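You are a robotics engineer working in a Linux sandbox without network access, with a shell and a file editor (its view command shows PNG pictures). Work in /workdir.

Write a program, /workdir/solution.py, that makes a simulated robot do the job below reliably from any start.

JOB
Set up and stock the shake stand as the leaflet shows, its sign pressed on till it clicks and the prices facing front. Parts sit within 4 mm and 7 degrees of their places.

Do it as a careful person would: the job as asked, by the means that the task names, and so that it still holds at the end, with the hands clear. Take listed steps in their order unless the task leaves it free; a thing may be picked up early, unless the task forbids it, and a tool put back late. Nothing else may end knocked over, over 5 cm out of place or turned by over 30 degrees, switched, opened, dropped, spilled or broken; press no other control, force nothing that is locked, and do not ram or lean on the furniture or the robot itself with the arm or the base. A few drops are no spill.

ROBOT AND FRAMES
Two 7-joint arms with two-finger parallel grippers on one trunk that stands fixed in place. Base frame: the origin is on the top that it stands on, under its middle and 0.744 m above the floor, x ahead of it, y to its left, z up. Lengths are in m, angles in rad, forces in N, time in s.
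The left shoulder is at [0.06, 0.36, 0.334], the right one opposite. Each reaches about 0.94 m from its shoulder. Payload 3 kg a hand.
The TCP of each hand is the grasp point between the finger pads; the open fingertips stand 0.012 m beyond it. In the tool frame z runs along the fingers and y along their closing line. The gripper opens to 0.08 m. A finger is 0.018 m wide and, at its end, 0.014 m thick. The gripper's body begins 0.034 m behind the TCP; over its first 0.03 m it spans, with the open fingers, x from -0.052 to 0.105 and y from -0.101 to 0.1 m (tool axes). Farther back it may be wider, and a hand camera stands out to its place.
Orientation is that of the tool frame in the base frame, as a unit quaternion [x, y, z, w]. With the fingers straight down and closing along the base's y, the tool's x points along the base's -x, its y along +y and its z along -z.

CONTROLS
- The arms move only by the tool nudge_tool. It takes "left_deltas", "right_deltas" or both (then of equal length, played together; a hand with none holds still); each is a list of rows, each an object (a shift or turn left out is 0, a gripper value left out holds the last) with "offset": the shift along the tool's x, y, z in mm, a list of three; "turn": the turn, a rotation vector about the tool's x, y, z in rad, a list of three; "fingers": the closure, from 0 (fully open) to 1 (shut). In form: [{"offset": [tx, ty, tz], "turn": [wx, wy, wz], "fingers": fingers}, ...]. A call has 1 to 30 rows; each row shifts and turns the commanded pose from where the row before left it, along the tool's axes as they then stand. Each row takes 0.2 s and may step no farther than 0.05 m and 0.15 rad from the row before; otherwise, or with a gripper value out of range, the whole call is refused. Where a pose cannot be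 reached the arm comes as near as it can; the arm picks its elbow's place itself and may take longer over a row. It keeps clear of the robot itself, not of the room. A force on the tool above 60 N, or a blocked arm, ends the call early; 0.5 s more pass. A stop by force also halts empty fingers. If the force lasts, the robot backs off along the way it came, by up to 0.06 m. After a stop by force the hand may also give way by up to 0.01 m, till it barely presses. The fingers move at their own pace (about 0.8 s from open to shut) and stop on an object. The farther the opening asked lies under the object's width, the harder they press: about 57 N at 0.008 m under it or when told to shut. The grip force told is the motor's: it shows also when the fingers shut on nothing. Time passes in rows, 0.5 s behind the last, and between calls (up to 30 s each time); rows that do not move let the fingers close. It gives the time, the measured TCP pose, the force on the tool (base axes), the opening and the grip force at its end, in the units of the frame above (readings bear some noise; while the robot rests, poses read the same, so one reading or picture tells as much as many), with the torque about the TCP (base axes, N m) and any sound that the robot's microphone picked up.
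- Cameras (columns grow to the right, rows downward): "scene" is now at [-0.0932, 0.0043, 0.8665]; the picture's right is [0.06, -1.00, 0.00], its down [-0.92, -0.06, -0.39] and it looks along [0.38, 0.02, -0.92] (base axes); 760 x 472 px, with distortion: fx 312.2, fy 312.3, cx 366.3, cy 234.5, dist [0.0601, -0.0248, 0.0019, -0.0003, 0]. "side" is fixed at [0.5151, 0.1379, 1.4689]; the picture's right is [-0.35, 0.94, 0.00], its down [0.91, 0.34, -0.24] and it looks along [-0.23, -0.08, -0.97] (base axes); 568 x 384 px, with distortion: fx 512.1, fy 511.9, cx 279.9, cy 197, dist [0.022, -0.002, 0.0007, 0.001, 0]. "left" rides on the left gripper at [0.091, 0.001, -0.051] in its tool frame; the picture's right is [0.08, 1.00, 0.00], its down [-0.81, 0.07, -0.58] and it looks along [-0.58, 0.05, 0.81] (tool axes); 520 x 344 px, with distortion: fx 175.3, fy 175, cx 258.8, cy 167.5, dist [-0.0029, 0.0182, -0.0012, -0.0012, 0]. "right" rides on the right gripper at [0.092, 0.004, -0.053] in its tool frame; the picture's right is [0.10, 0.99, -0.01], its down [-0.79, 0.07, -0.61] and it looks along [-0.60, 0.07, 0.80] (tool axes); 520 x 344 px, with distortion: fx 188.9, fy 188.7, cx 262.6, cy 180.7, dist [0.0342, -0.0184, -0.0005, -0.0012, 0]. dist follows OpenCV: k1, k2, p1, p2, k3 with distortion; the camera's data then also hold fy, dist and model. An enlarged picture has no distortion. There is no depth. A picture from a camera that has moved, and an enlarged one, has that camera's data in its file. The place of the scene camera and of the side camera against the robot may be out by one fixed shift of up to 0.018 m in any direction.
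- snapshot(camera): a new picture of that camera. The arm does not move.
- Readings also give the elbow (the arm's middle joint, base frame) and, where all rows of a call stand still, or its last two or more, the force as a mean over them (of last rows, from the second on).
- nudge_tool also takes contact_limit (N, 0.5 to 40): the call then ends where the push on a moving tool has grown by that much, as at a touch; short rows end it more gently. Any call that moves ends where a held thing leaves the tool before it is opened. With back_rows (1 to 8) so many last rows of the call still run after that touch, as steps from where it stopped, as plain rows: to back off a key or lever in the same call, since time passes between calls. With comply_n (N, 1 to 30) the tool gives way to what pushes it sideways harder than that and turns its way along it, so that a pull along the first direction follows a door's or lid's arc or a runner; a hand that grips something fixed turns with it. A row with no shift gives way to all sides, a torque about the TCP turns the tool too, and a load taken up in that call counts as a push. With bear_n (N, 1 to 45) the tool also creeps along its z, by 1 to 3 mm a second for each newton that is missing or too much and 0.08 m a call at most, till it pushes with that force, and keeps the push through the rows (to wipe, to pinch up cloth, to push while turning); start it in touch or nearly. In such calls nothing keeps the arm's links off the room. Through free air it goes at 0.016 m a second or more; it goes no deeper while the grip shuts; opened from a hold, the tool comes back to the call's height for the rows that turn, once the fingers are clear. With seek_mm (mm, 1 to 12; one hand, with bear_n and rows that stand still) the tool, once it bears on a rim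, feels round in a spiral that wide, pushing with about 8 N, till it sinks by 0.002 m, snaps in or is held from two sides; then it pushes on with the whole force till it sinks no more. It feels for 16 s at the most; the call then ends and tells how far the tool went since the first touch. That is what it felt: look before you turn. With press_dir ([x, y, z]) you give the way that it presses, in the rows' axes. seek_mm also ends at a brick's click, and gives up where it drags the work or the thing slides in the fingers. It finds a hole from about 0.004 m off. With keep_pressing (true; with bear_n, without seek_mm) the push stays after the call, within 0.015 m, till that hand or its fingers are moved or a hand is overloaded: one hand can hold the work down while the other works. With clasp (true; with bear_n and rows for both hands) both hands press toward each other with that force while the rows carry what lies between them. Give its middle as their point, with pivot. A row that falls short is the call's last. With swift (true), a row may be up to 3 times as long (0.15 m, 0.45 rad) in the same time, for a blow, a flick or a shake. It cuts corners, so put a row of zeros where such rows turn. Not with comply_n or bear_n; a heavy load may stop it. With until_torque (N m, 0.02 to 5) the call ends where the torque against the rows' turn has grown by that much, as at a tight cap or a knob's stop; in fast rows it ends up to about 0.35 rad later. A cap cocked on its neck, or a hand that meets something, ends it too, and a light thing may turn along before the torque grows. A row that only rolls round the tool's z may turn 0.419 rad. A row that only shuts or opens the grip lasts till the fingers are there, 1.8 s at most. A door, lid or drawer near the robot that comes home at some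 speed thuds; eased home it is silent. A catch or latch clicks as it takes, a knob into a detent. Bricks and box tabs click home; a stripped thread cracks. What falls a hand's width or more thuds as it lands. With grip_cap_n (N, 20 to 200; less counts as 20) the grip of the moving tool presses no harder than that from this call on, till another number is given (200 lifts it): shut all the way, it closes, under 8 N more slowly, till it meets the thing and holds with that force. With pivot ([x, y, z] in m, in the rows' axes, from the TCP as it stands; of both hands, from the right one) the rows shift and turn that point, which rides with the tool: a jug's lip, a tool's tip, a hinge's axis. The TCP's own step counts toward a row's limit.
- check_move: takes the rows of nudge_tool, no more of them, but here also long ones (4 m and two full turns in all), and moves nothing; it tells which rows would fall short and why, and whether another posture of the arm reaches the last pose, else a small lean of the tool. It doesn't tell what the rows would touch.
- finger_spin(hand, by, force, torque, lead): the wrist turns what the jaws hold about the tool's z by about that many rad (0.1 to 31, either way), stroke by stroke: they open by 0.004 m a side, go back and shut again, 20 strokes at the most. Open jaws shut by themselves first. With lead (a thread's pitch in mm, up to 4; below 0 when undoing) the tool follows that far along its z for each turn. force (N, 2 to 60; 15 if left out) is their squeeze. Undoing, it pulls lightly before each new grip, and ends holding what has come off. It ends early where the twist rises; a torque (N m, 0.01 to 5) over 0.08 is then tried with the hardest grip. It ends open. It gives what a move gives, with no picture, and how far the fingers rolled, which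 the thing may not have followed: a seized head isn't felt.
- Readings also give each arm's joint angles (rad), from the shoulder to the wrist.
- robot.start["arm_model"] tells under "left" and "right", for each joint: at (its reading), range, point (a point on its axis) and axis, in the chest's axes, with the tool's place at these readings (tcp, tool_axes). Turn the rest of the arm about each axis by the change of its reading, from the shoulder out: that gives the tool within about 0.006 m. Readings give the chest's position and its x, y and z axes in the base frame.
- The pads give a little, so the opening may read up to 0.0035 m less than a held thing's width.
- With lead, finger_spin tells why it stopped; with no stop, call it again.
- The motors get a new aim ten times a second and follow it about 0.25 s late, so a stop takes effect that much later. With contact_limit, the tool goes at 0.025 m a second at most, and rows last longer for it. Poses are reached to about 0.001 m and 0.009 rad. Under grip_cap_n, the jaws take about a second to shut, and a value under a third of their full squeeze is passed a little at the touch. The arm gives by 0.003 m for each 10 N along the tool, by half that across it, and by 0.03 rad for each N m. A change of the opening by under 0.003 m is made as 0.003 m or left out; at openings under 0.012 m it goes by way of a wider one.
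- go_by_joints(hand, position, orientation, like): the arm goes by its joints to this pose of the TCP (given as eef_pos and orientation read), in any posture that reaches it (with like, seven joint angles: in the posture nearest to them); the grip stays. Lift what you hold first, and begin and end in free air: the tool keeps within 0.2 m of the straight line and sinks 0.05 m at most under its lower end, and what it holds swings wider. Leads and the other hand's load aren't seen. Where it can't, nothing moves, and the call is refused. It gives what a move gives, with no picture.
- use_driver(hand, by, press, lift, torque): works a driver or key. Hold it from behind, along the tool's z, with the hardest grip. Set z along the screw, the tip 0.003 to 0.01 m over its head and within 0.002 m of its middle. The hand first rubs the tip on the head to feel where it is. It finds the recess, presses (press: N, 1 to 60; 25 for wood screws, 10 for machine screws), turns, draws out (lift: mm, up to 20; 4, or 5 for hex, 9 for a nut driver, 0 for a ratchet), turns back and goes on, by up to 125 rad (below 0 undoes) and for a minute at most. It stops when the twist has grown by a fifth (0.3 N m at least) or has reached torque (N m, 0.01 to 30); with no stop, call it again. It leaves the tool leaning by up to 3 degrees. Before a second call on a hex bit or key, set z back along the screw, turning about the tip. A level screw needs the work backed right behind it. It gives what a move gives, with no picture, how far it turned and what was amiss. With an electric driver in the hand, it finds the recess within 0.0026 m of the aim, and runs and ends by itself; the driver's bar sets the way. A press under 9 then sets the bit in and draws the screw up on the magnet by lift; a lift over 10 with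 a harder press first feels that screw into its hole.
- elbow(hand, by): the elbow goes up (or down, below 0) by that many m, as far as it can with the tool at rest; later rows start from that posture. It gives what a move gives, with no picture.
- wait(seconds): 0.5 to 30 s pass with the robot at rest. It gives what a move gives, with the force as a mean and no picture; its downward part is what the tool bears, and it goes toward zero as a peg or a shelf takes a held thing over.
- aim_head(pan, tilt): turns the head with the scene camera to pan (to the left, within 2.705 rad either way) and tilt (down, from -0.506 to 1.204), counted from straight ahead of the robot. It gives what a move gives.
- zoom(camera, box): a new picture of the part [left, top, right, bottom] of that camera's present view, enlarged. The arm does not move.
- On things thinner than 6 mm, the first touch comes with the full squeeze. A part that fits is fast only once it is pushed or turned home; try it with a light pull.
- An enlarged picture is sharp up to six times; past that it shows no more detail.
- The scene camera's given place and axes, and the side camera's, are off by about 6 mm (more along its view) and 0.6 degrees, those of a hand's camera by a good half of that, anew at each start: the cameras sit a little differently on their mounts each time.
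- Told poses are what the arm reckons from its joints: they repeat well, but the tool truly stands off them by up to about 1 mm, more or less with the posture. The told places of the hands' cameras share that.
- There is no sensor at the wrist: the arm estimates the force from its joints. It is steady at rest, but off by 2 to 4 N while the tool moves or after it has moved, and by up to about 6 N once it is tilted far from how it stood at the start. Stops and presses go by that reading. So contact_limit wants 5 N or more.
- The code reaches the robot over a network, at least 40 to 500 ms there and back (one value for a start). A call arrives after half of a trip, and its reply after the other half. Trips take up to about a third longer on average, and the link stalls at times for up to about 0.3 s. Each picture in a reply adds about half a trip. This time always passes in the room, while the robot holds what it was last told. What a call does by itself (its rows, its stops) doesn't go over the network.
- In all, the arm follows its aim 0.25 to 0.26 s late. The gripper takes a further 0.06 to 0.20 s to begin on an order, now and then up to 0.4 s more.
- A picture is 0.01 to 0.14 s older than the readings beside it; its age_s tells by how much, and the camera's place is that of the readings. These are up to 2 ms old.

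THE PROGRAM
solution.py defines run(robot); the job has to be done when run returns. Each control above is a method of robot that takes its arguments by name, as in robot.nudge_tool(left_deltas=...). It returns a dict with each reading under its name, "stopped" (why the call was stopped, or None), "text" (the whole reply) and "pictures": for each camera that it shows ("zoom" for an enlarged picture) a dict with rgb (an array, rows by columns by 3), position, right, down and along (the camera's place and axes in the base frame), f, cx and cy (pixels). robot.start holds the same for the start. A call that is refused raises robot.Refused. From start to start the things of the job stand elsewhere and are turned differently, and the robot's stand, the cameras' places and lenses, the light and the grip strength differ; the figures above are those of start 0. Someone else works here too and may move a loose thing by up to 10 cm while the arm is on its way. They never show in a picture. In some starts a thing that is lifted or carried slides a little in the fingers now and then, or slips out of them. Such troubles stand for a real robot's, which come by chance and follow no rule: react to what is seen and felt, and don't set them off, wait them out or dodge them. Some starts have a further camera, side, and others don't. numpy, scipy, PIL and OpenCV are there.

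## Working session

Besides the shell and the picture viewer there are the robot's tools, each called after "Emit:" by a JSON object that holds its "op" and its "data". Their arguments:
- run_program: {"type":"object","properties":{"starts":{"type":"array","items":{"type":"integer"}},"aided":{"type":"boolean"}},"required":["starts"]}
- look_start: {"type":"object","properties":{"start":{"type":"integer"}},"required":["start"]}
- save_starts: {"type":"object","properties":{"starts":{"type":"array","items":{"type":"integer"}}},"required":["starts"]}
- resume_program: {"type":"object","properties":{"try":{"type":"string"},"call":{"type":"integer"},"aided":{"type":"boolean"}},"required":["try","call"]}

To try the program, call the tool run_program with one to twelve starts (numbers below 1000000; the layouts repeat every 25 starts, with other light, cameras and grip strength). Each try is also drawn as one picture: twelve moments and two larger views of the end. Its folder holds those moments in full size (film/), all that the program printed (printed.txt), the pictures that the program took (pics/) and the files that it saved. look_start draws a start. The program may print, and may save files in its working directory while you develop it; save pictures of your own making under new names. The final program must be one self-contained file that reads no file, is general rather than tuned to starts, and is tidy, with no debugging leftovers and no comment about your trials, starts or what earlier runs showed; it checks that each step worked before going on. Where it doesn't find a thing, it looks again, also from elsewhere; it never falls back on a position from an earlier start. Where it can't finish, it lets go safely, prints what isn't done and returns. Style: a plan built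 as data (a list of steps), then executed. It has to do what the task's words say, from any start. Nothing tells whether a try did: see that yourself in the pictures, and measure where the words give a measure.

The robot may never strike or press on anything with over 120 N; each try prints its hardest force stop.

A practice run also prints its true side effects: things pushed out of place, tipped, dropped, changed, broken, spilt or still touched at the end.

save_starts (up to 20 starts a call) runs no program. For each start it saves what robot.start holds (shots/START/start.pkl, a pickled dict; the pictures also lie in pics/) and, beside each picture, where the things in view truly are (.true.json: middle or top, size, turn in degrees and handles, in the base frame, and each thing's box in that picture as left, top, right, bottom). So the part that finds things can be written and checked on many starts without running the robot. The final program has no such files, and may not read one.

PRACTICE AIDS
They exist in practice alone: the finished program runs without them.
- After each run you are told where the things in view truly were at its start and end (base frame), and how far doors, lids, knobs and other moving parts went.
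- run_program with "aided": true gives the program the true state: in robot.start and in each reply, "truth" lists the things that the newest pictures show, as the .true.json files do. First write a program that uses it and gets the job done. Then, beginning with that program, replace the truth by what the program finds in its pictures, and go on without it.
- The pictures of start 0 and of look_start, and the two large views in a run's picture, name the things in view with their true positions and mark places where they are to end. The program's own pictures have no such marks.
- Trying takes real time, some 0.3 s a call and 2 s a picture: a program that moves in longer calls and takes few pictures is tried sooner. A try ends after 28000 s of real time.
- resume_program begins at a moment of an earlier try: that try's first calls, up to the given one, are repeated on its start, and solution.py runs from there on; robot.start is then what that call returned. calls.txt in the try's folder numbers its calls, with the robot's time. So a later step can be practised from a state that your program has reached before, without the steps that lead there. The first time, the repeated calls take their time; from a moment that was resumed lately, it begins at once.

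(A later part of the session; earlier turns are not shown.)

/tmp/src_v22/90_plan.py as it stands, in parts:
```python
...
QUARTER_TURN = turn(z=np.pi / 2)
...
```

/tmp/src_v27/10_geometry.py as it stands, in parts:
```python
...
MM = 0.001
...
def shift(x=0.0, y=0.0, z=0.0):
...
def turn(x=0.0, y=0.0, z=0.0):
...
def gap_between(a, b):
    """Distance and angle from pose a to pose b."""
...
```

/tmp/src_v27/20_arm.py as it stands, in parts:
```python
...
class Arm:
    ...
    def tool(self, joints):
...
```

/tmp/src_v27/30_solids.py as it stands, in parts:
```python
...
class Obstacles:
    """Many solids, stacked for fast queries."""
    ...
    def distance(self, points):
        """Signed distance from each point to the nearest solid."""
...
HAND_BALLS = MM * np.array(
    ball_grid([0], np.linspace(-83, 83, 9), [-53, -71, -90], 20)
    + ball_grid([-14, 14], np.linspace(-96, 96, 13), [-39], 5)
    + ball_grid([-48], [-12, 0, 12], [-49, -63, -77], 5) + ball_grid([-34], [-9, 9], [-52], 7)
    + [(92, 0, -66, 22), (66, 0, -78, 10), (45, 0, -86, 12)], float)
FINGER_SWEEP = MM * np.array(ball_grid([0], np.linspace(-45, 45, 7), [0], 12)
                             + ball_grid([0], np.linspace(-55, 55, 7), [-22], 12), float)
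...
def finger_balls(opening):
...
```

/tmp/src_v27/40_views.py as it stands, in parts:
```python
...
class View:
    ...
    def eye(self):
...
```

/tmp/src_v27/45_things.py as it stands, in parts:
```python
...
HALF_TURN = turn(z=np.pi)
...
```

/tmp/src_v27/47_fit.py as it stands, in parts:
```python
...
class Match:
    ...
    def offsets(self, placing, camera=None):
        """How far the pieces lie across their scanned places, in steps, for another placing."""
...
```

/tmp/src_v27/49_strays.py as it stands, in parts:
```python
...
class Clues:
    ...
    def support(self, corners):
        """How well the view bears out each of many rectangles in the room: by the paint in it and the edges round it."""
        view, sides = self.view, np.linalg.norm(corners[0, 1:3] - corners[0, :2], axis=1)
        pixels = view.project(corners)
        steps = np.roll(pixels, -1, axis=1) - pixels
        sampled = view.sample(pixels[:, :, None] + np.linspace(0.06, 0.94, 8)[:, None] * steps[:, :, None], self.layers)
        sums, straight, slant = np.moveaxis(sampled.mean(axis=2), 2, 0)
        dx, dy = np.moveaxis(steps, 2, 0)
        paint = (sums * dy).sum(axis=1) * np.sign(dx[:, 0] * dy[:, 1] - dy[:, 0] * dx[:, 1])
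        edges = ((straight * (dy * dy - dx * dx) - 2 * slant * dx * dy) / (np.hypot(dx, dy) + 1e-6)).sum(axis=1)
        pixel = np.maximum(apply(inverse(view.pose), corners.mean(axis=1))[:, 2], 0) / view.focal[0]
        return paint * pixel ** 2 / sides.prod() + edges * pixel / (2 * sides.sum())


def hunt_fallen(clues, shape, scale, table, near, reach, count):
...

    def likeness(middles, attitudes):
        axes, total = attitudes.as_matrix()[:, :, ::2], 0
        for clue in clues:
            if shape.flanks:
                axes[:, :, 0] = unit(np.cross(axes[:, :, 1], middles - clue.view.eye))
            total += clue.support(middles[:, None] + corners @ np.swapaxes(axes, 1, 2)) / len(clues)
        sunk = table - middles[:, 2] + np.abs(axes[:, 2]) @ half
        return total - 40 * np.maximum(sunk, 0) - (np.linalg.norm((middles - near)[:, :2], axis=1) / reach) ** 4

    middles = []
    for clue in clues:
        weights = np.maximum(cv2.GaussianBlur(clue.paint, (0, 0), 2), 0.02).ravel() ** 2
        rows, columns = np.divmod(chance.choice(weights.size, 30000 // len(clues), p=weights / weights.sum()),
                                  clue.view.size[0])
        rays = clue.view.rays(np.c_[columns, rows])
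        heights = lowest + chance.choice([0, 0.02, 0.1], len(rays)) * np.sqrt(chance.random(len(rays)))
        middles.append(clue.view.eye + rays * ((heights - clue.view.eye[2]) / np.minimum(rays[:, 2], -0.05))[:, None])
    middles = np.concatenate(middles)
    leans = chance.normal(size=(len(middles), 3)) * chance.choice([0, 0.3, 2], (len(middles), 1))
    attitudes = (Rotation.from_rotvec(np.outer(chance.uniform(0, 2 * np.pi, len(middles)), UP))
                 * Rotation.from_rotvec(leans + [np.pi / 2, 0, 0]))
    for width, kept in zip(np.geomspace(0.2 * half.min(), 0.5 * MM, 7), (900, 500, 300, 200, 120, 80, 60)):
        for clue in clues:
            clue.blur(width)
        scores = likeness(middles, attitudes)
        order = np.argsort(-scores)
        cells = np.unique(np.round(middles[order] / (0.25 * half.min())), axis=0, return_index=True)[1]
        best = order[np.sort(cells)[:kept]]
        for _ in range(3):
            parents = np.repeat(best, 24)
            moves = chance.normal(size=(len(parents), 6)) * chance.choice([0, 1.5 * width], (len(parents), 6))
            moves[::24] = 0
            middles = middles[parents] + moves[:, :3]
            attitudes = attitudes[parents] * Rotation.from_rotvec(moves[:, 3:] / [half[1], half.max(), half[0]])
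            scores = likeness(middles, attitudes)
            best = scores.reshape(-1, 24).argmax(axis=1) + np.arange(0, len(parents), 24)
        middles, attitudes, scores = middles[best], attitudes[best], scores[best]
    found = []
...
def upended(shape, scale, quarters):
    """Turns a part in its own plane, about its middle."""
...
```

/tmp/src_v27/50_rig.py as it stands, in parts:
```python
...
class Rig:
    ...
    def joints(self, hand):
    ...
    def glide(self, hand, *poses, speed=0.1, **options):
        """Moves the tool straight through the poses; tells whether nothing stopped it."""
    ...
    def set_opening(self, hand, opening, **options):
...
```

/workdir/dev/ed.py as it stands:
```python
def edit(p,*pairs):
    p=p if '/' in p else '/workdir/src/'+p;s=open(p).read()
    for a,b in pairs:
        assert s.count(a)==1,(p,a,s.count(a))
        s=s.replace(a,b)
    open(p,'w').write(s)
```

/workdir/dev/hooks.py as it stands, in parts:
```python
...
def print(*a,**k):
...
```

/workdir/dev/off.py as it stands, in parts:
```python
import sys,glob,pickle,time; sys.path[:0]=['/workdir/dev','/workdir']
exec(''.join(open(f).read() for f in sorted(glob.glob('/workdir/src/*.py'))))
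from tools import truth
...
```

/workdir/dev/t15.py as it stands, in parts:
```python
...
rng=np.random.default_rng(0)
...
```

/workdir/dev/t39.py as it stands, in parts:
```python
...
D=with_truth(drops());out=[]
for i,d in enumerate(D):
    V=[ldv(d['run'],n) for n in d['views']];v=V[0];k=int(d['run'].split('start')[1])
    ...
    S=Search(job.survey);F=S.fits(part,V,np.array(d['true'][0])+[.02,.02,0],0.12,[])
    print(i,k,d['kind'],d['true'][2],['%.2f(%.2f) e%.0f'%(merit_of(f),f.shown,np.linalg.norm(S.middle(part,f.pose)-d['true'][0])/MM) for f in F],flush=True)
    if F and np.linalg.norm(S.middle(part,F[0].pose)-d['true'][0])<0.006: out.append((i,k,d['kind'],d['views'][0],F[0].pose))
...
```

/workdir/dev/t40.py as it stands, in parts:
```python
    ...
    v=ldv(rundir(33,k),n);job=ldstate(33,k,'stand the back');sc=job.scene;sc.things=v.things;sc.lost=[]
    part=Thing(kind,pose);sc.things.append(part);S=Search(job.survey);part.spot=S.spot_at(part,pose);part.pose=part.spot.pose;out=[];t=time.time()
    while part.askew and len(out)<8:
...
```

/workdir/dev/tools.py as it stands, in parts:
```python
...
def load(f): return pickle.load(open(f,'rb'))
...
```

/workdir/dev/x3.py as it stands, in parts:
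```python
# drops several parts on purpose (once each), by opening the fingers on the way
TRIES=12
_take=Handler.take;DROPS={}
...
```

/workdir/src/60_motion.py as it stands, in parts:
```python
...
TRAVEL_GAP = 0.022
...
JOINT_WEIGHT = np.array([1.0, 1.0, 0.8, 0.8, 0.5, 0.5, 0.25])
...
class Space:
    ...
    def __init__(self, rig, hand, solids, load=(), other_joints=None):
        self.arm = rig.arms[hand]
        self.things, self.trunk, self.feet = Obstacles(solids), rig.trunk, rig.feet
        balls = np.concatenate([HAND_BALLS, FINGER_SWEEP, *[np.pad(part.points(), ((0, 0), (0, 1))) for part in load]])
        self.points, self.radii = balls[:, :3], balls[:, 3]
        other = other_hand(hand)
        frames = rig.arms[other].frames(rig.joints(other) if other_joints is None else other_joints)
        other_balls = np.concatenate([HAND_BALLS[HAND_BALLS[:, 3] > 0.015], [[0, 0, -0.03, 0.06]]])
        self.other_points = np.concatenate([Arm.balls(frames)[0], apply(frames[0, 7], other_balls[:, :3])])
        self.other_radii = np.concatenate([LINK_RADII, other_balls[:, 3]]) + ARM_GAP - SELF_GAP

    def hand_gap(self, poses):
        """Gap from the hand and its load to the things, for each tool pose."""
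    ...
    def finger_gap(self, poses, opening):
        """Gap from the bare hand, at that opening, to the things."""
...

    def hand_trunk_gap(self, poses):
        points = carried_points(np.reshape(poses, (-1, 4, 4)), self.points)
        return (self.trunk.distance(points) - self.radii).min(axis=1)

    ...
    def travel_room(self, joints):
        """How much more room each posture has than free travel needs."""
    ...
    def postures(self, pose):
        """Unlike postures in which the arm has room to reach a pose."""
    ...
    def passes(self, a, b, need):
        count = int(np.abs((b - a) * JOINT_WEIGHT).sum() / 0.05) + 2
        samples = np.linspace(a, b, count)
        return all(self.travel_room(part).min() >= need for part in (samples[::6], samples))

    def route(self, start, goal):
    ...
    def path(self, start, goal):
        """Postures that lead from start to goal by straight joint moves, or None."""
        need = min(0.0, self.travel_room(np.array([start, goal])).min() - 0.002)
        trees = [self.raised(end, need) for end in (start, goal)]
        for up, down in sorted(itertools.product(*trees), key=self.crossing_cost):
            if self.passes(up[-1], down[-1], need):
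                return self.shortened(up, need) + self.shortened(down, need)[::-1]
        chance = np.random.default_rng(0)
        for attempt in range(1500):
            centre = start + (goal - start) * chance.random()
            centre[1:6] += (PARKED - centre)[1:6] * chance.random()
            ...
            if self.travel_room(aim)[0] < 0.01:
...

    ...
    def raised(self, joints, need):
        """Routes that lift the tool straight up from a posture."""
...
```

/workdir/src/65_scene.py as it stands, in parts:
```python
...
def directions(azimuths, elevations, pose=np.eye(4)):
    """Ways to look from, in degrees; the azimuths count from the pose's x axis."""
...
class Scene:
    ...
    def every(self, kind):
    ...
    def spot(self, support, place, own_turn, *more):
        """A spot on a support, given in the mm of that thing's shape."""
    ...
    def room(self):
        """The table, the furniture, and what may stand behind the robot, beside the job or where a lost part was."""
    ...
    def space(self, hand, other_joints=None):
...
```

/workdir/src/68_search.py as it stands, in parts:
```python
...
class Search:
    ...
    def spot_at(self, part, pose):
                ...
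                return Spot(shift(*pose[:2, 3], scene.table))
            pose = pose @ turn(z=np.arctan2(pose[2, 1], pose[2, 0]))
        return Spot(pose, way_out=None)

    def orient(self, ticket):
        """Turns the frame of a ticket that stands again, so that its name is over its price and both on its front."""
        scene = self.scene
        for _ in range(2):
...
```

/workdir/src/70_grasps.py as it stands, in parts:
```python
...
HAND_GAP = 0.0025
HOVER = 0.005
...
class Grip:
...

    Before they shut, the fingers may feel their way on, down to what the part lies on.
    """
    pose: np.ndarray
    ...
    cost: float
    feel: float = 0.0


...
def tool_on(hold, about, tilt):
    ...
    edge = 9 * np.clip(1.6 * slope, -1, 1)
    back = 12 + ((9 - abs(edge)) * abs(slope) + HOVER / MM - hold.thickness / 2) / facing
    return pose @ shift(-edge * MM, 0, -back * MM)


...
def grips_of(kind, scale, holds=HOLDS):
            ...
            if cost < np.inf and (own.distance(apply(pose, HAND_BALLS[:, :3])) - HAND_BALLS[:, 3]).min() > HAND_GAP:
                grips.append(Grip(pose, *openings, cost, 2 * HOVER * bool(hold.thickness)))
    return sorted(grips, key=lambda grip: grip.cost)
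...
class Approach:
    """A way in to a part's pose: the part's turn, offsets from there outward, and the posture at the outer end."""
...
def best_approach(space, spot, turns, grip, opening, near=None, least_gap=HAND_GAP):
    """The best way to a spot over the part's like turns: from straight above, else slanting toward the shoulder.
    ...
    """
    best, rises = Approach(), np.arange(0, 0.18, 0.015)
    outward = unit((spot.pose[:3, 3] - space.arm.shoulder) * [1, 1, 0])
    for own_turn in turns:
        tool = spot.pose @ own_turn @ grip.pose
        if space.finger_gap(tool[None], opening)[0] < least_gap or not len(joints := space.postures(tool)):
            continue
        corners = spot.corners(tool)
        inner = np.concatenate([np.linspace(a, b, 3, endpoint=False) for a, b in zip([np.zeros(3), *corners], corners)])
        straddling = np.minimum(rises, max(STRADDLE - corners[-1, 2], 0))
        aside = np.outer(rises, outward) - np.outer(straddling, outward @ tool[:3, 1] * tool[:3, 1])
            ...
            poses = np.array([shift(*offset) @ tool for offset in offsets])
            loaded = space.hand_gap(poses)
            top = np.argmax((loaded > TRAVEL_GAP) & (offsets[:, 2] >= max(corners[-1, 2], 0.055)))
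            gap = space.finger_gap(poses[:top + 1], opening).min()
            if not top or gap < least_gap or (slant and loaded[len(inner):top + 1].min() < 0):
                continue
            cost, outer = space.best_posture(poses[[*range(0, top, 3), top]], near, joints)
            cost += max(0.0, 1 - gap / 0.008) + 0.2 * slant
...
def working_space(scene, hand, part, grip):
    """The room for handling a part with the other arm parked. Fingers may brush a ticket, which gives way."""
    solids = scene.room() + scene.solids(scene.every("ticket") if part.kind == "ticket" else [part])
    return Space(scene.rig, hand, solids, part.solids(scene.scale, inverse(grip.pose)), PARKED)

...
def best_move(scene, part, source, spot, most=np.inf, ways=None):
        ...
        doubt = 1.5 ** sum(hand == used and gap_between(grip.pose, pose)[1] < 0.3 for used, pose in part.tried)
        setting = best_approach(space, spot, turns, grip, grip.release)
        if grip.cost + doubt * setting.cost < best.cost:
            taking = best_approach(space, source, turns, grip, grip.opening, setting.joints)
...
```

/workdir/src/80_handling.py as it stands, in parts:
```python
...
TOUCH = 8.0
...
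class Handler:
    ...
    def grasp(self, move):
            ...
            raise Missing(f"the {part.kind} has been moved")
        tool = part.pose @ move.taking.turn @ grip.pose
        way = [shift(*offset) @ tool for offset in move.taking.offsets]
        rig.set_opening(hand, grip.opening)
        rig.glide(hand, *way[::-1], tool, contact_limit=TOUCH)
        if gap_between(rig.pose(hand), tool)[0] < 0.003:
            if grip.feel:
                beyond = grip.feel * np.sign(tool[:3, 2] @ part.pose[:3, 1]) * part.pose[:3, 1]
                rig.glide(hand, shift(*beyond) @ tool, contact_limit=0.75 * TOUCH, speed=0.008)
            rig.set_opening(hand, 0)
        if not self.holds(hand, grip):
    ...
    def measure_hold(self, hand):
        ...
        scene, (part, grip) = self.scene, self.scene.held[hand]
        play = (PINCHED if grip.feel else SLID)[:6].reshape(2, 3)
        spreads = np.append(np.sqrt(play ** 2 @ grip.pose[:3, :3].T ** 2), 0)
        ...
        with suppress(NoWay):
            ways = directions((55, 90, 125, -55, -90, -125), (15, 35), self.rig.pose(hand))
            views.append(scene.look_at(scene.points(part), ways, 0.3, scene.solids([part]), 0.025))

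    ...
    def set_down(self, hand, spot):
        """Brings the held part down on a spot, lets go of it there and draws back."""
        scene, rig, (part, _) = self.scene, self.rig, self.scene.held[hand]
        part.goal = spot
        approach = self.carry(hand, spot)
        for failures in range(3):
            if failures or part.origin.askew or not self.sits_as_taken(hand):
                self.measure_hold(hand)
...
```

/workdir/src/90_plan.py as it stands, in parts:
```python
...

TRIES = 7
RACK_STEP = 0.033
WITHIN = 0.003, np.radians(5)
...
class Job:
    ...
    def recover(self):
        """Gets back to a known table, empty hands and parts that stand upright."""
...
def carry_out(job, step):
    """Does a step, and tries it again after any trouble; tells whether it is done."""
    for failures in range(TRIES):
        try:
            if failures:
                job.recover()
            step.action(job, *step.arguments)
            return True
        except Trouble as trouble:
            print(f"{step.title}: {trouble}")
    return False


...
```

View /tmp/m.png

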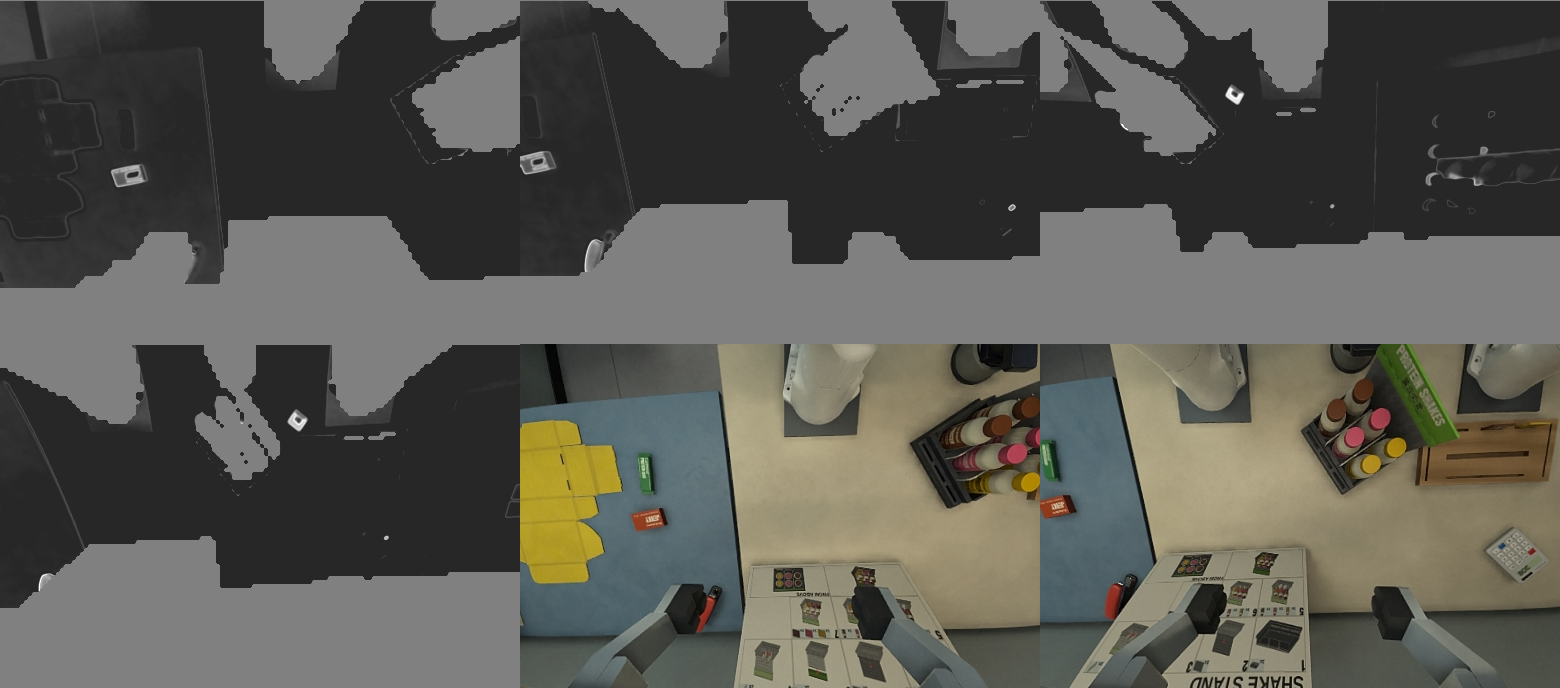

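```bash
cd /workdir && cat > /tmp/e.py <<'E'
exec(open('/workdir/dev/ed.py').read())
edit('49_strays.py',
('''        """How well the view bears out each of many rectangles in the room: by the paint in it and the edges round it."""
''','''        """How well the view bears out each of many rectangles in the room: by the paint in it, and by its edges."""
'''),
('''        return paint * pixel ** 2 / sides.prod() + edges * pixel / (2 * sides.sum())
''','''        return np.array([paint * pixel ** 2 / sides.prod(), edges * pixel / (2 * sides.sum())])
'''),
('def likeness(middles, attitudes):','def likeness(middles, attitudes, weights=(1, 1)):'),
('''            total += clue.support(middles''','''            total += weights @ clue.support(middles'''),
('''        weights = np.maximum(cv2.GaussianBlur(clue.paint, (0, 0), 2), 0.02).ravel() ** 2
        rows, columns = np.divmod(chance.choice(weights.size, 30000 // len(clues), p=weights / weights.sum()),
                                  clue.view.size[0])
''','''        odds = np.maximum(cv2.GaussianBlur(clue.paint, (0, 0), 2), 0.02).ravel() ** 2
        rows, columns = np.divmod(chance.choice(odds.size, 30000 // len(clues), p=odds / odds.sum()), clue.view.size[0])
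'''),
('''            scores = likeness(middles, attitudes)
            best = scores.reshape(-1, 24).argmax(axis=1) + np.arange(0, len(parents), 24)
        middles, attitudes, scores = middles[best], attitudes[best], scores[best]
    found = []
    while len(found) < count and scores.max() > 0:
''','''            best = likeness(middles, attitudes).reshape(-1, 24).argmax(axis=1) + np.arange(0, len(parents), 24)
        middles, attitudes = middles[best], attitudes[best]
    found, scores = [], 0.3 + likeness(middles, attitudes, (1, 0.35))
    while len(found) < count and scores.max() > 0:
'''))
E
python /tmp/e.py; OMP_NUM_THREADS=1 python dev/t44.py | tail -n +4 | head -4; cat dev/drops.py | head -40
```

```text
0.61 [138.0, 179.0, -3.0] [-0.1, 1.0, -0.0] fit 1.00 1.00 0.30 [136.0, 179.0, -6.0]
0.6 [-11.0, 245.0, 55.0] [0.4, 0.8, -0.4] fit 0.31 0.31 0.05 [-14.0, 245.0, 57.0]
0.57 [-32.0, 274.0, 22.0] [0.7, 0.7, -0.1] fit 0.00 0.00 0.00 [-32.0, 274.0, 22.0]
0.56 [15.0, 232.0, 92.0] [0.7, -0.2, 0.7] fit 0.56 0.33 0.04 [14.0, 237.0, 93.0]
exec(open('/workdir/dev/ld.py').read())
def drops(run=33):
    out=[]
    for r in sorted(glob.glob('/workdir/runs/%03d_*'%run)):
        for l in open(r+'/log.txt'):
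            if 'DROPPED' in l: d=eval(l.split('DROPPED')[1]);d['run']=r;out.append(d)
    return out
def with_truth(D):
    seen={}
    for d in D:
        start=[np.array(eval('['+l.split('[')[1].split(']')[0]+']')) for l in open(d['run']+'/truth.txt') if int(l.split()[0])<30 and d['kind'] in l]
        old=seen.setdefault((d['run'],d['kind']),start)
        new=[t for t in d['truth'] if all(np.linalg.norm(t[0]-o)>0.004 for o in old)]
        d['new']=new;old+=[np.array(t[0]) for t in new]
        d['true']=min(new or d['truth'],key=lambda t:np.linalg.norm(np.subtract(t[0],d['at'])[:2])) if d['truth'] else None
    return D
```

```bash
cd /workdir && grep -n "0.35))" src/49_strays.py && sed -e 's/S\.middle/sc.middle/g' -e '/^pickle.dump/d' -e 's/^for i,d in enumerate(D):/for i,d in list(enumerate(D))[int(sys.argv[1])::2]:/' dev/t39.py > dev/t45.py && (OMP_NUM_THREADS=1 timeout 560 python dev/t45.py 0 > /tmp/o1.txt 2>&1 & OMP_NUM_THREADS=1 timeout 560 python dev/t45.py 1 > /tmp/o2.txt 2>&1; wait); cat /tmp/o1.txt /tmp/o2.txt | wc -l; cat /tmp/o1.txt /tmp/o2.txt | grep -v "\['\(0\.[89]\|1\.0\|0\.7[6-9]\)[0-9]*([0-9.]*) e[0-4]'" | cut -c1-150 | head -20
```

```text
97:    found, scores = [], 0.3 + likeness(middles, attitudes, (1, 0.35))
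50
6 26 bottle 0 ['0.67(0.63) e23', '0.36(1.00) e22', '0.34(0.51) e31']
36 34 ticket 90 ['0.86(0.44) e6', '0.74(0.21) e4', '0.00(0.00) e15']
38 34 bottle 0 []
42 37 divider 86 ['0.20(0.55) e121', '0.16(0.54) e121', '0.16(0.56) e125']
31 32 bottle 0 ['0.43(0.56) e32', '0.38(0.53) e40', '0.27(1.00) e37']
39 34 bottle 0 ['0.79(1.00) e5', '0.76(1.00) e7', '0.53(0.57) e29']
```

```bash
cd /workdir && cat > /tmp/e.py <<'E'
exec(open('/workdir/dev/ed.py').read())
edit('60_motion.py',
('''        self.things, self.trunk, self.feet = Obstacles(solids), rig.trunk, rig.feet
''','''        self.things, self.load, self.trunk, self.feet = Obstacles(solids), Obstacles(load), rig.trunk, rig.feet
'''),
('''    def hand_trunk_gap(self, poses):
''','''    def parting_gap(self, tool, offsets, fingers):
        """Gap from the hand, with these balls for fingers, to a load that stays behind while the tool is offset."""
        balls = np.concatenate([HAND_BALLS, fingers])
        return (self.load.distance(balls[:, :3] + (offsets @ tool[:3, :3])[:, None]) - balls[:, 3]).min(axis=1)

    def hand_trunk_gap(self, poses):
'''),
('''        return all(self.travel_room(part).min() >= need for part in (samples[::6], samples))
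''','''        return all(np.all(self.travel_room(part) >= need(part)) for part in (samples[::6], samples))
'''),
('''        need = min(0.0, self.travel_room(np.array([start, goal])).min() - 0.002)
        trees = [self.raised(end, need) for end in (start, goal)]
''','''        ends = np.array([start, goal])
        lacks = np.minimum(self.travel_room(ends) - 0.002, 0)

        def need(joints):
            """Where an end lacks room, the way may lack a little too; as much as the end only close to it."""
            far = np.linalg.norm((joints[:, None] - ends) * JOINT_WEIGHT, axis=2) > 0.4
            return np.where(far, np.maximum(lacks, -0.008), lacks).min(axis=1)

        trees = [self.raised(end, need) for end in ends]
'''))
edit('70_grasps.py',
('''    Before they shut, the fingers may feel their way on, down to what the part lies on.
''','''    In a pinch, only the fingertips hold the part's edges.
'''),
('''    feel: float = 0.0
''','''    pinch: bool = False

    def hover(self, pose):
        """The offset from which the fingertips feel their way down beside a part that lies at that pose."""
        return HOVER * pose[:3, 1] * np.sign(pose[2, 1]) * (self.pinch and abs(pose[2, 1]) > 0.5)
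'''),
('+ HOVER / MM - hold.thickness / 2','- hold.thickness / 2'),
('2 * HOVER * bool(hold.thickness)','bool(hold.thickness)'),
('''        tool = spot.pose @ own_turn @ grip.pose
        if space.finger_gap(tool[None], opening)[0] < least_gap or not len(joints := space.postures(tool)):
            continue
        corners = spot.corners(tool)
        inner = np.concatenate([np.linspace(a, b, 3, endpoint=False) for a, b in zip([np.zeros(3), *corners], corners)])
''','''        tool = spot.pose @ own_turn @ grip.pose
        if space.finger_gap(shift(*hover) @ [tool], opening)[0] < least_gap or not len(joints := space.postures(tool)):
            continue
        corners = spot.corners(tool)
        inner = np.concatenate([np.linspace(a, b, 3, endpoint=False) for a, b in zip([hover, *corners], corners)])
'''),
('''    best, rises = Approach(), np.arange(0, 0.18, 0.015)
''','''    best, rises, hover = Approach(), np.arange(0, 0.18, 0.015), grip.hover(spot.pose)
'''),
('''            loaded = space.hand_gap(poses)
            top = np.argmax((loaded > TRAVEL_GAP) & (offsets[:, 2] >= max(corners[-1, 2], 0.055)))
            gap = space.finger_gap(poses[:top + 1], opening).min()
            if not top or gap < least_gap or (slant and loaded[len(inner):top + 1].min() < 0):
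                continue
''','''            loaded, parted = space.hand_gap(poses), space.parting_gap(tool, offsets, FINGER_SWEEP)
            top = np.argmax((loaded > TRAVEL_GAP) & (parted > 0.015) & (offsets[:, 2] >= max(corners[-1, 2], 0.055)))
            gap = space.finger_gap(poses[:top + 1], opening).min()
            if (not top or gap < least_gap or (slant and loaded[len(inner):top + 1].min() < 0)
                    or space.parting_gap(tool, offsets[:top + 1], finger_balls(opening)).min() < -HAND_GAP):
                continue
'''),
('''    """The room for handling a part with the other arm parked. Fingers may brush a ticket, which gives way."""
    solids = scene.room() + scene.solids(scene.every("ticket") if part.kind == "ticket" else [part])
''','''    """The room for handling a part with the other arm parked. Fingers may brush the next ticket in a row."""
    solids = scene.room() + scene.solids(scene.every("ticket") if part.kind == "ticket" and not part.fallen else [part])
'''),
('''        setting = best_approach(space, spot, turns, grip, grip.release)
''','''        setting = best_approach(space, spot, turns, grip, grip.release, least_gap=HAND_GAP * (1 + grip.pinch))
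'''))
edit('80_handling.py',
('''        tool = part.pose @ move.taking.turn @ grip.pose
        way = [shift(*offset) @ tool for offset in move.taking.offsets]
        rig.set_opening(hand, grip.opening)
        rig.glide(hand, *way[::-1], tool, contact_limit=TOUCH)
        if gap_between(rig.pose(hand), tool)[0] < 0.003:
            if grip.feel:
                beyond = grip.feel * np.sign(tool[:3, 2] @ part.pose[:3, 1]) * part.pose[:3, 1]
                rig.glide(hand, shift(*beyond) @ tool, contact_limit=0.75 * TOUCH, speed=0.008)
''','''        tool, hover = part.pose @ move.taking.turn @ grip.pose, grip.hover(part.pose)
        way = [shift(*offset) @ tool for offset in move.taking.offsets]
        rig.set_opening(hand, grip.opening)
        rig.glide(hand, *way[::-1], shift(*hover) @ tool, contact_limit=TOUCH)
        if gap_between(rig.pose(hand), shift(*hover) @ tool)[0] < 0.003:
            if hover.any():
                rig.glide(hand, shift(*-0.7 * hover) @ tool, contact_limit=0.75 * TOUCH, speed=0.008)
'''),
('PINCHED if grip.feel','PINCHED if grip.pinch'),
('''            ways = directions((55, 90, 125, -55, -90, -125), (15, 35), self.rig.pose(hand))
''','''            ways = directions((0, 40, -40, 180, 140, -140), (20, 45), self.rig.pose(hand) @ QUARTER_TURN)
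'''),
('''        scene, rig, (part, _) = self.scene, self.rig, self.scene.held[hand]
        part.goal = spot''','''        scene, rig, (part, grip) = self.scene, self.rig, self.scene.held[hand]
        part.goal = spot'''),
('if failures or part.origin.askew or not','if failures or grip.pinch or not'))
edit('68_search.py',
('''            pose = pose @ turn(z=np.arctan2(pose[2, 1], pose[2, 0]))
''','''            pose = pose @ turn(z=np.arctan2(pose[2, 1], pose[2, 0]))
        if part.kind == "ticket":
            pose = min((pose @ upended(part.shape, scene.scale, quarters) @ face
                        for quarters in (0, 2) for face in (np.eye(4), HALF_TURN)),
                       key=lambda like: gap_between(like, part.pose)[1])
'''))
edit('90_plan.py',
('''TRIES = 7
''','''TRIES, LIKE_TRIES = 10, 4
'''),
('''    """Does a step, and tries it again after any trouble; tells whether it is done."""
    for failures in range(TRIES):
        try:
            if failures:
                job.recover()
            step.action(job, *step.arguments)
            return True
        except Trouble as trouble:
            print(f"{step.title}: {trouble}")
    return False
''','''    """Does a step, and tries it again after any trouble that does not keep coming back; tells whether it is done."""
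    troubles = []
    while len(troubles) < TRIES and all(troubles.count(trouble) < LIKE_TRIES for trouble in troubles):
        try:
            if troubles:
                job.recover()
            step.action(job, *step.arguments)
            return True
        except Trouble as trouble:
            print(f"{step.title}: {trouble}")
            troubles.append(str(trouble))
    return False
'''))
E
python /tmp/e.py; grep -n "feel\b" src/*.py | grep -v '"""\|#'; cat dev/t23.py dev/sim.py
```

```text
exec(open('/workdir/dev/sim.py').read())
for k in map(int,sys.argv[1:]):
    t=time.time();job=job_at(k);sc=job.scene;im0=plan_view(sc,k=450);b=sc.the('base');p0=P(b.pose);r=route_to_better_place(sc,stand_seats());z=swept_room(sc,r);out=[]
    while m:=next_clearing(sc,z): out.append((P(m.part.pose)[0],P(m.spot.pose)[0]));m.part.pose,m.part.spot=m.spot.pose,m.spot
    for st in np.diff(r,axis=0):
        m=best_drag(sc,b,st);out.append((m.hand,rnd(m.grip.pose[:2,3]/MM,0),round(m.cost,1)));b.pose=m.spot.pose
    print(k,p0,'->',rnd(r[1:,:2]/MM,0),out,'%.0fs'%(time.time()-t),flush=True)
    M=Image.new('RGB',(2*im0.size[0],im0.size[1]));M.paste(im0,(0,0));M.paste(plan_view(sc,z[::3],k=450),(im0.size[0],0));M.save('/tmp/room%d.png'%k)
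    print('   ',*dry(job),flush=True)
exec(open('/workdir/dev/ld.py').read());exec(open('/workdir/dev/layouts.py').read().split('def things_of')[0])
def job_of(l,k=0):
    f=Fake(k);f.snapshot=lambda camera:f.start
    job=Job(f);sc=job.scene;sc.scale=s=l['s'];sc.table=l['z'];sc.unexplored=[]
    for h in HANDS: job.rig.readings[h+'_joint angles']=PARKED
    L=l['leaflet'];ls=L['size'][0]/0.42;LP=shift(*L['centre'][:2],l['z'])@turn(z=np.radians(L['yaw']))
    sc.furniture=[WALL.placed(shift(*LP[:3,3])@shift(0.118)@turn(z=[-.055,0,.03,-.045,.02,0,-.03,.075,.1,0,.075,.08][k%25] if k%25<12 else 0)),SHAPES['leaflet'].solids[0].placed(LP,ls).grown(5*MM)]
    rack=Thing('rack',l['rack']);sc.things=[Thing('base',l['base']),rack]
    for kind,x,y,a in RACK_SLOTS:
        sp=sc.spot(rack,(x,y,RACK_FLOOR),turn(z=np.radians(a)));sc.things.append(Thing(kind,sp.pose,sp))
    rng=np.random.default_rng(k)
    for t,fl,fv in zip(sc.every('ticket'),l['flips'],rng.permutation(3)):
        t.flavour=fv
        if not fl: t.spot=replace(t.spot,offset=t.spot.offset@HALF_TURN);t.pose=t.spot.pose
    B=(list(l['bottles'])+[shift(0.3,-0.55-0.08*i,l['z']) for i in range(6)])[:6]
    sc.things+=[Thing('bottle',p,Spot(p),flavour=i%3) for i,p in enumerate(B)]
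    sc.stock={(r,i):i for r in ROWS for i in range(3)}
    return job
def dry(job,kinds=None):
    sc=job.scene;out=[]
    for seat in stand_seats():
        spot=seat.spot(sc);parts=seat.parts(sc)
        txt=''
        try:
            while kinds is None or seat.kind in kinds:
                m=next_move(sc,parts,spot);parts=[m.part];txt+='%s%.1f'%(m.hand[0].upper(),m.cost)
                m.part.pose,m.part.spot=m.spot.pose,m.spot
                if m.spot is spot: break
        except NoWay: txt+='XXX'
        seat.settle(sc,parts[0])
        if txt: out.append(seat.kind[0]+':'+txt)
    return out
def P(p): return rnd(p[:2,3]/MM,0),round(np.degrees(yaw_of(p)))
def job_at(k):
    if k<12: return job_of(layout(k),k)
    run=max(int(os.path.basename(d)[:3]) for d in glob.glob('/workdir/runs/*_start%d'%k) if '034_' in d or '030_' in d)
    return ldstate(run,k,'see that the hands') or ldstate(run,k,'stand the back')
import os
```

```bash
cd /workdir && grep -c "parting_gap" src/60_motion.py src/70_grasps.py && grep -c LIKE_TRIES src/90_plan.py && sed -i "s#glob.glob('/workdir/src/\*.py')#glob.glob(__import__('os').environ.get('SRC','/workdir/src')+'/*.py')#" dev/off.py && (OMP_NUM_THREADS=1 timeout 570 python dev/t23.py 0 2 4 7 9 12 14 15 > /tmp/o1.txt 2>&1 & SRC=/tmp/src_v27 OMP_NUM_THREADS=1 timeout 570 python dev/t23.py 0 2 4 7 9 12 14 15 > /tmp/o2.txt 2>&1; wait); cut -c1-170 /tmp/o1.txt | head -20; echo; diff <(sed 's/ [0-9]*s$//' /tmp/o1.txt) <(sed 's/ [0-9]*s$//' /tmp/o2.txt) | grep '^>' | cut -c1-170 | head -12
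```

```text
src/60_motion.py:1
src/70_grasps.py:2
2
0 ([211.0, 8.0], 61) -> [] [] 49s
    p:R1.9 s:L1.7 d:R0.8 d:L1.4 b:L0.5 b:L0.8 b:L0.9 b:R5.7 b:L0.9 b:R1.5 t:L2.0 t:L2.2 t:L1.9
2 ([374.0, 146.0], -8) -> [] [] 31s
    p:L0.2 s:L0.2 d:L1.0 d:L1.2 b:R1.0 b:L0.9 b:L0.9 b:R1.6 b:L0.7 b:L0.3 t:L1.4 t:L1.3 t:L1.6
4 ([184.0, 41.0], -91) -> [[120.0, 0.0]] [([381.0, 52.0], [440.0, 280.0]), ('left', [-0.0, 69.0], np.float64(0.1))] 70s
    p:L2.7 s:L2.3 d:R0.5 d:L1.2 b:R0.7 b:L0.9 b:L0.9 b:L0.9 b:L0.5 b:L0.3 t:L4.8 t:L4.3 t:R3.3
7 ([289.0, 181.0], -88) -> [[120.0, 30.0]] [([162.0, 77.0], [300.0, -320.0]), ([305.0, 23.0], [200.0, -60.0]), ([446.0, 91.0], [400.0, -0.0]), ('left', [-0.0, 72.0], np.f
    p:L1.0 s:L0.8 d:L1.1 d:L1.6 b:R0.8 b:L1.0 b:L0.6 b:L1.4 b:L0.4 b:L0.3 t:L3.1L3.4 t:L3.5 t:L2.4
9 ([281.0, 98.0], -125) -> [[60.0, -30.0]] [([352.0, -110.0], [520.0, 200.0]), ('left', [-0.0, 66.0], np.float64(0.2))] 48s
    p:R0.9 s:L0.9 d:R0.6 d:L0.9 b:L0.5 b:L0.7 b:L0.8 b:L0.9 b:R0.7 b:L0.6 t:R3.1 t:L6.1 t:L2.2
Traceback (most recent call last):
  File "/workdir/dev/t23.py", line 3, in <module>
    t=time.time();job=job_at(k);sc=job.scene;im0=plan_view(sc,k=450);b=sc.the('base');p0=P(b.pose);r=route_to_better_place(sc,stand_seats());z=swept_room(sc,r);out=[]
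                                                                                                     ~~~~~~~~~~~~~~~~~~~~~^^^^^^^^^^^^^^^^^^
  File "<string>", line 2392, in route_to_better_place
  File "<string>", line 2305, in seats_in_reach
  File "<string>", line 2121, in within_reach
  File "<string>", line 2121, in <genexpr>
  File "<string>", line 2115, in working_space
  File "<string>", line 1432, in room

>   File "<string>", line 2358, in route_to_better_place
>   File "<string>", line 2272, in seats_in_reach
>   File "<string>", line 2088, in within_reach
>   File "<string>", line 2088, in <genexpr>
>   File "<string>", line 2082, in working_space
>   File "<string>", line 1415, in room
```

```bash
cd /workdir && sed -i "s/part=Thing(kind,pose);/part=Thing(kind,pose,fallen=True);/" dev/t40.py && sed -i "s/^    return ldstate(run,k,'see that the hands') or ldstate(run,k,'stand the back')/    j=ldstate(run,k,'see that the hands') or ldstate(run,k,'stand the back');j.scene.lost=[];return j/" dev/sim.py && IDS=$(python -c "
import pickle;print(*[f[0] for f in pickle.load(open('dev/fallen.pkl','rb')) if f[2]=='ticket'])"); set -- $IDS; A=$(echo $IDS | tr ' ' '\n' | awk 'NR%2'); B=$(echo $IDS | tr ' ' '\n' | awk 'NR%2==0'); (OMP_NUM_THREADS=1 timeout 560 python dev/t40.py $A > /tmp/o1.txt 2>&1 & OMP_NUM_THREADS=1 timeout 560 python dev/t40.py $B > /tmp/o2.txt 2>&1; wait); cat /tmp/o1.txt /tmp/o2.txt | sed 's/\.0\([],]\)/\1/g; s/, /,/g' | cut -c1-210 | head -30
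```

```text
2 26 ticket [254,570] 89 | L w42 at[1,12,21] tilt15->flat(T) c1.5 ; L w42 at[-14,13,21] tilt25->end c3.2 ; L w4 at[-15,0,33] tilt30->up(T) c2.2 131s
4 26 ticket [180,401] 90 | XXX 18s
12 28 ticket [225,492] 90 | L w45 at[-0,11,35] tilt10->flat(T) c3.1 ; L w42 at[-14,13,21] tilt30->end c2.9 ; L w4 at[-14,0,32] tilt30->up(T) c3.0 186s
3 26 ticket [274,484] 90 | L w4 at[-15,0,21] tilt0->end c2.0 ; L w4 at[-15,0,33] tilt30->up(T) c1.8 46s
11 28 ticket [297,384] 90 | L w42 at[-14,13,21] tilt28->end c1.6 ; L w4 at[-14,0,32] tilt30->up(T) c3.0 37s
13 28 ticket [255,320] 85 | L w45 at[0,13,34] tilt30->up c1.7 19s
20 29 ticket [174,403] 91 | XXX 22s
27 32 ticket [222,563] 90 | L w44 at[-15,-13,23] tilt30->end c1.8 ; L w4 at[-14,0,36] tilt60->up c1.4 81s
29 32 ticket [166,303] 89 | XXX 22s
44 37 ticket [415,374] 90 | L w49 at[0,13,37] tilt37->up c2.1 20s
```

```bash
cd /workdir && sed -i 's/least_gap=HAND_GAP \* (1 + grip.pinch))/least_gap=HAND_GAP + 1.5 * MM * grip.pinch)/' src/70_grasps.py && sed -i 's/^TRIES=12/LIKE_TRIES=2/; s/raise Trouble(.dropped .+part.kind)/raise Trouble("dropped %s %d"%(part.kind,DEV["calls"]))/' dev/x3.py && cat > /tmp/x.py <<'E'
WANT=lambda rng:{'panel':[rng.random()<.2],'bottle':[0]*rng.integers(8)+[1],'ticket':[0]*rng.integers(2)+[1,1]}
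E
./mk dev/x3.py /tmp/x.py; grep -n "LIKE_TRIES=\|dropped %s" dev/x3.py | cut -c1-60
```

```text
2:LIKE_TRIES=2
13:        rig.set_opening(h,0.08);log('DROPPING',part.kind)
```

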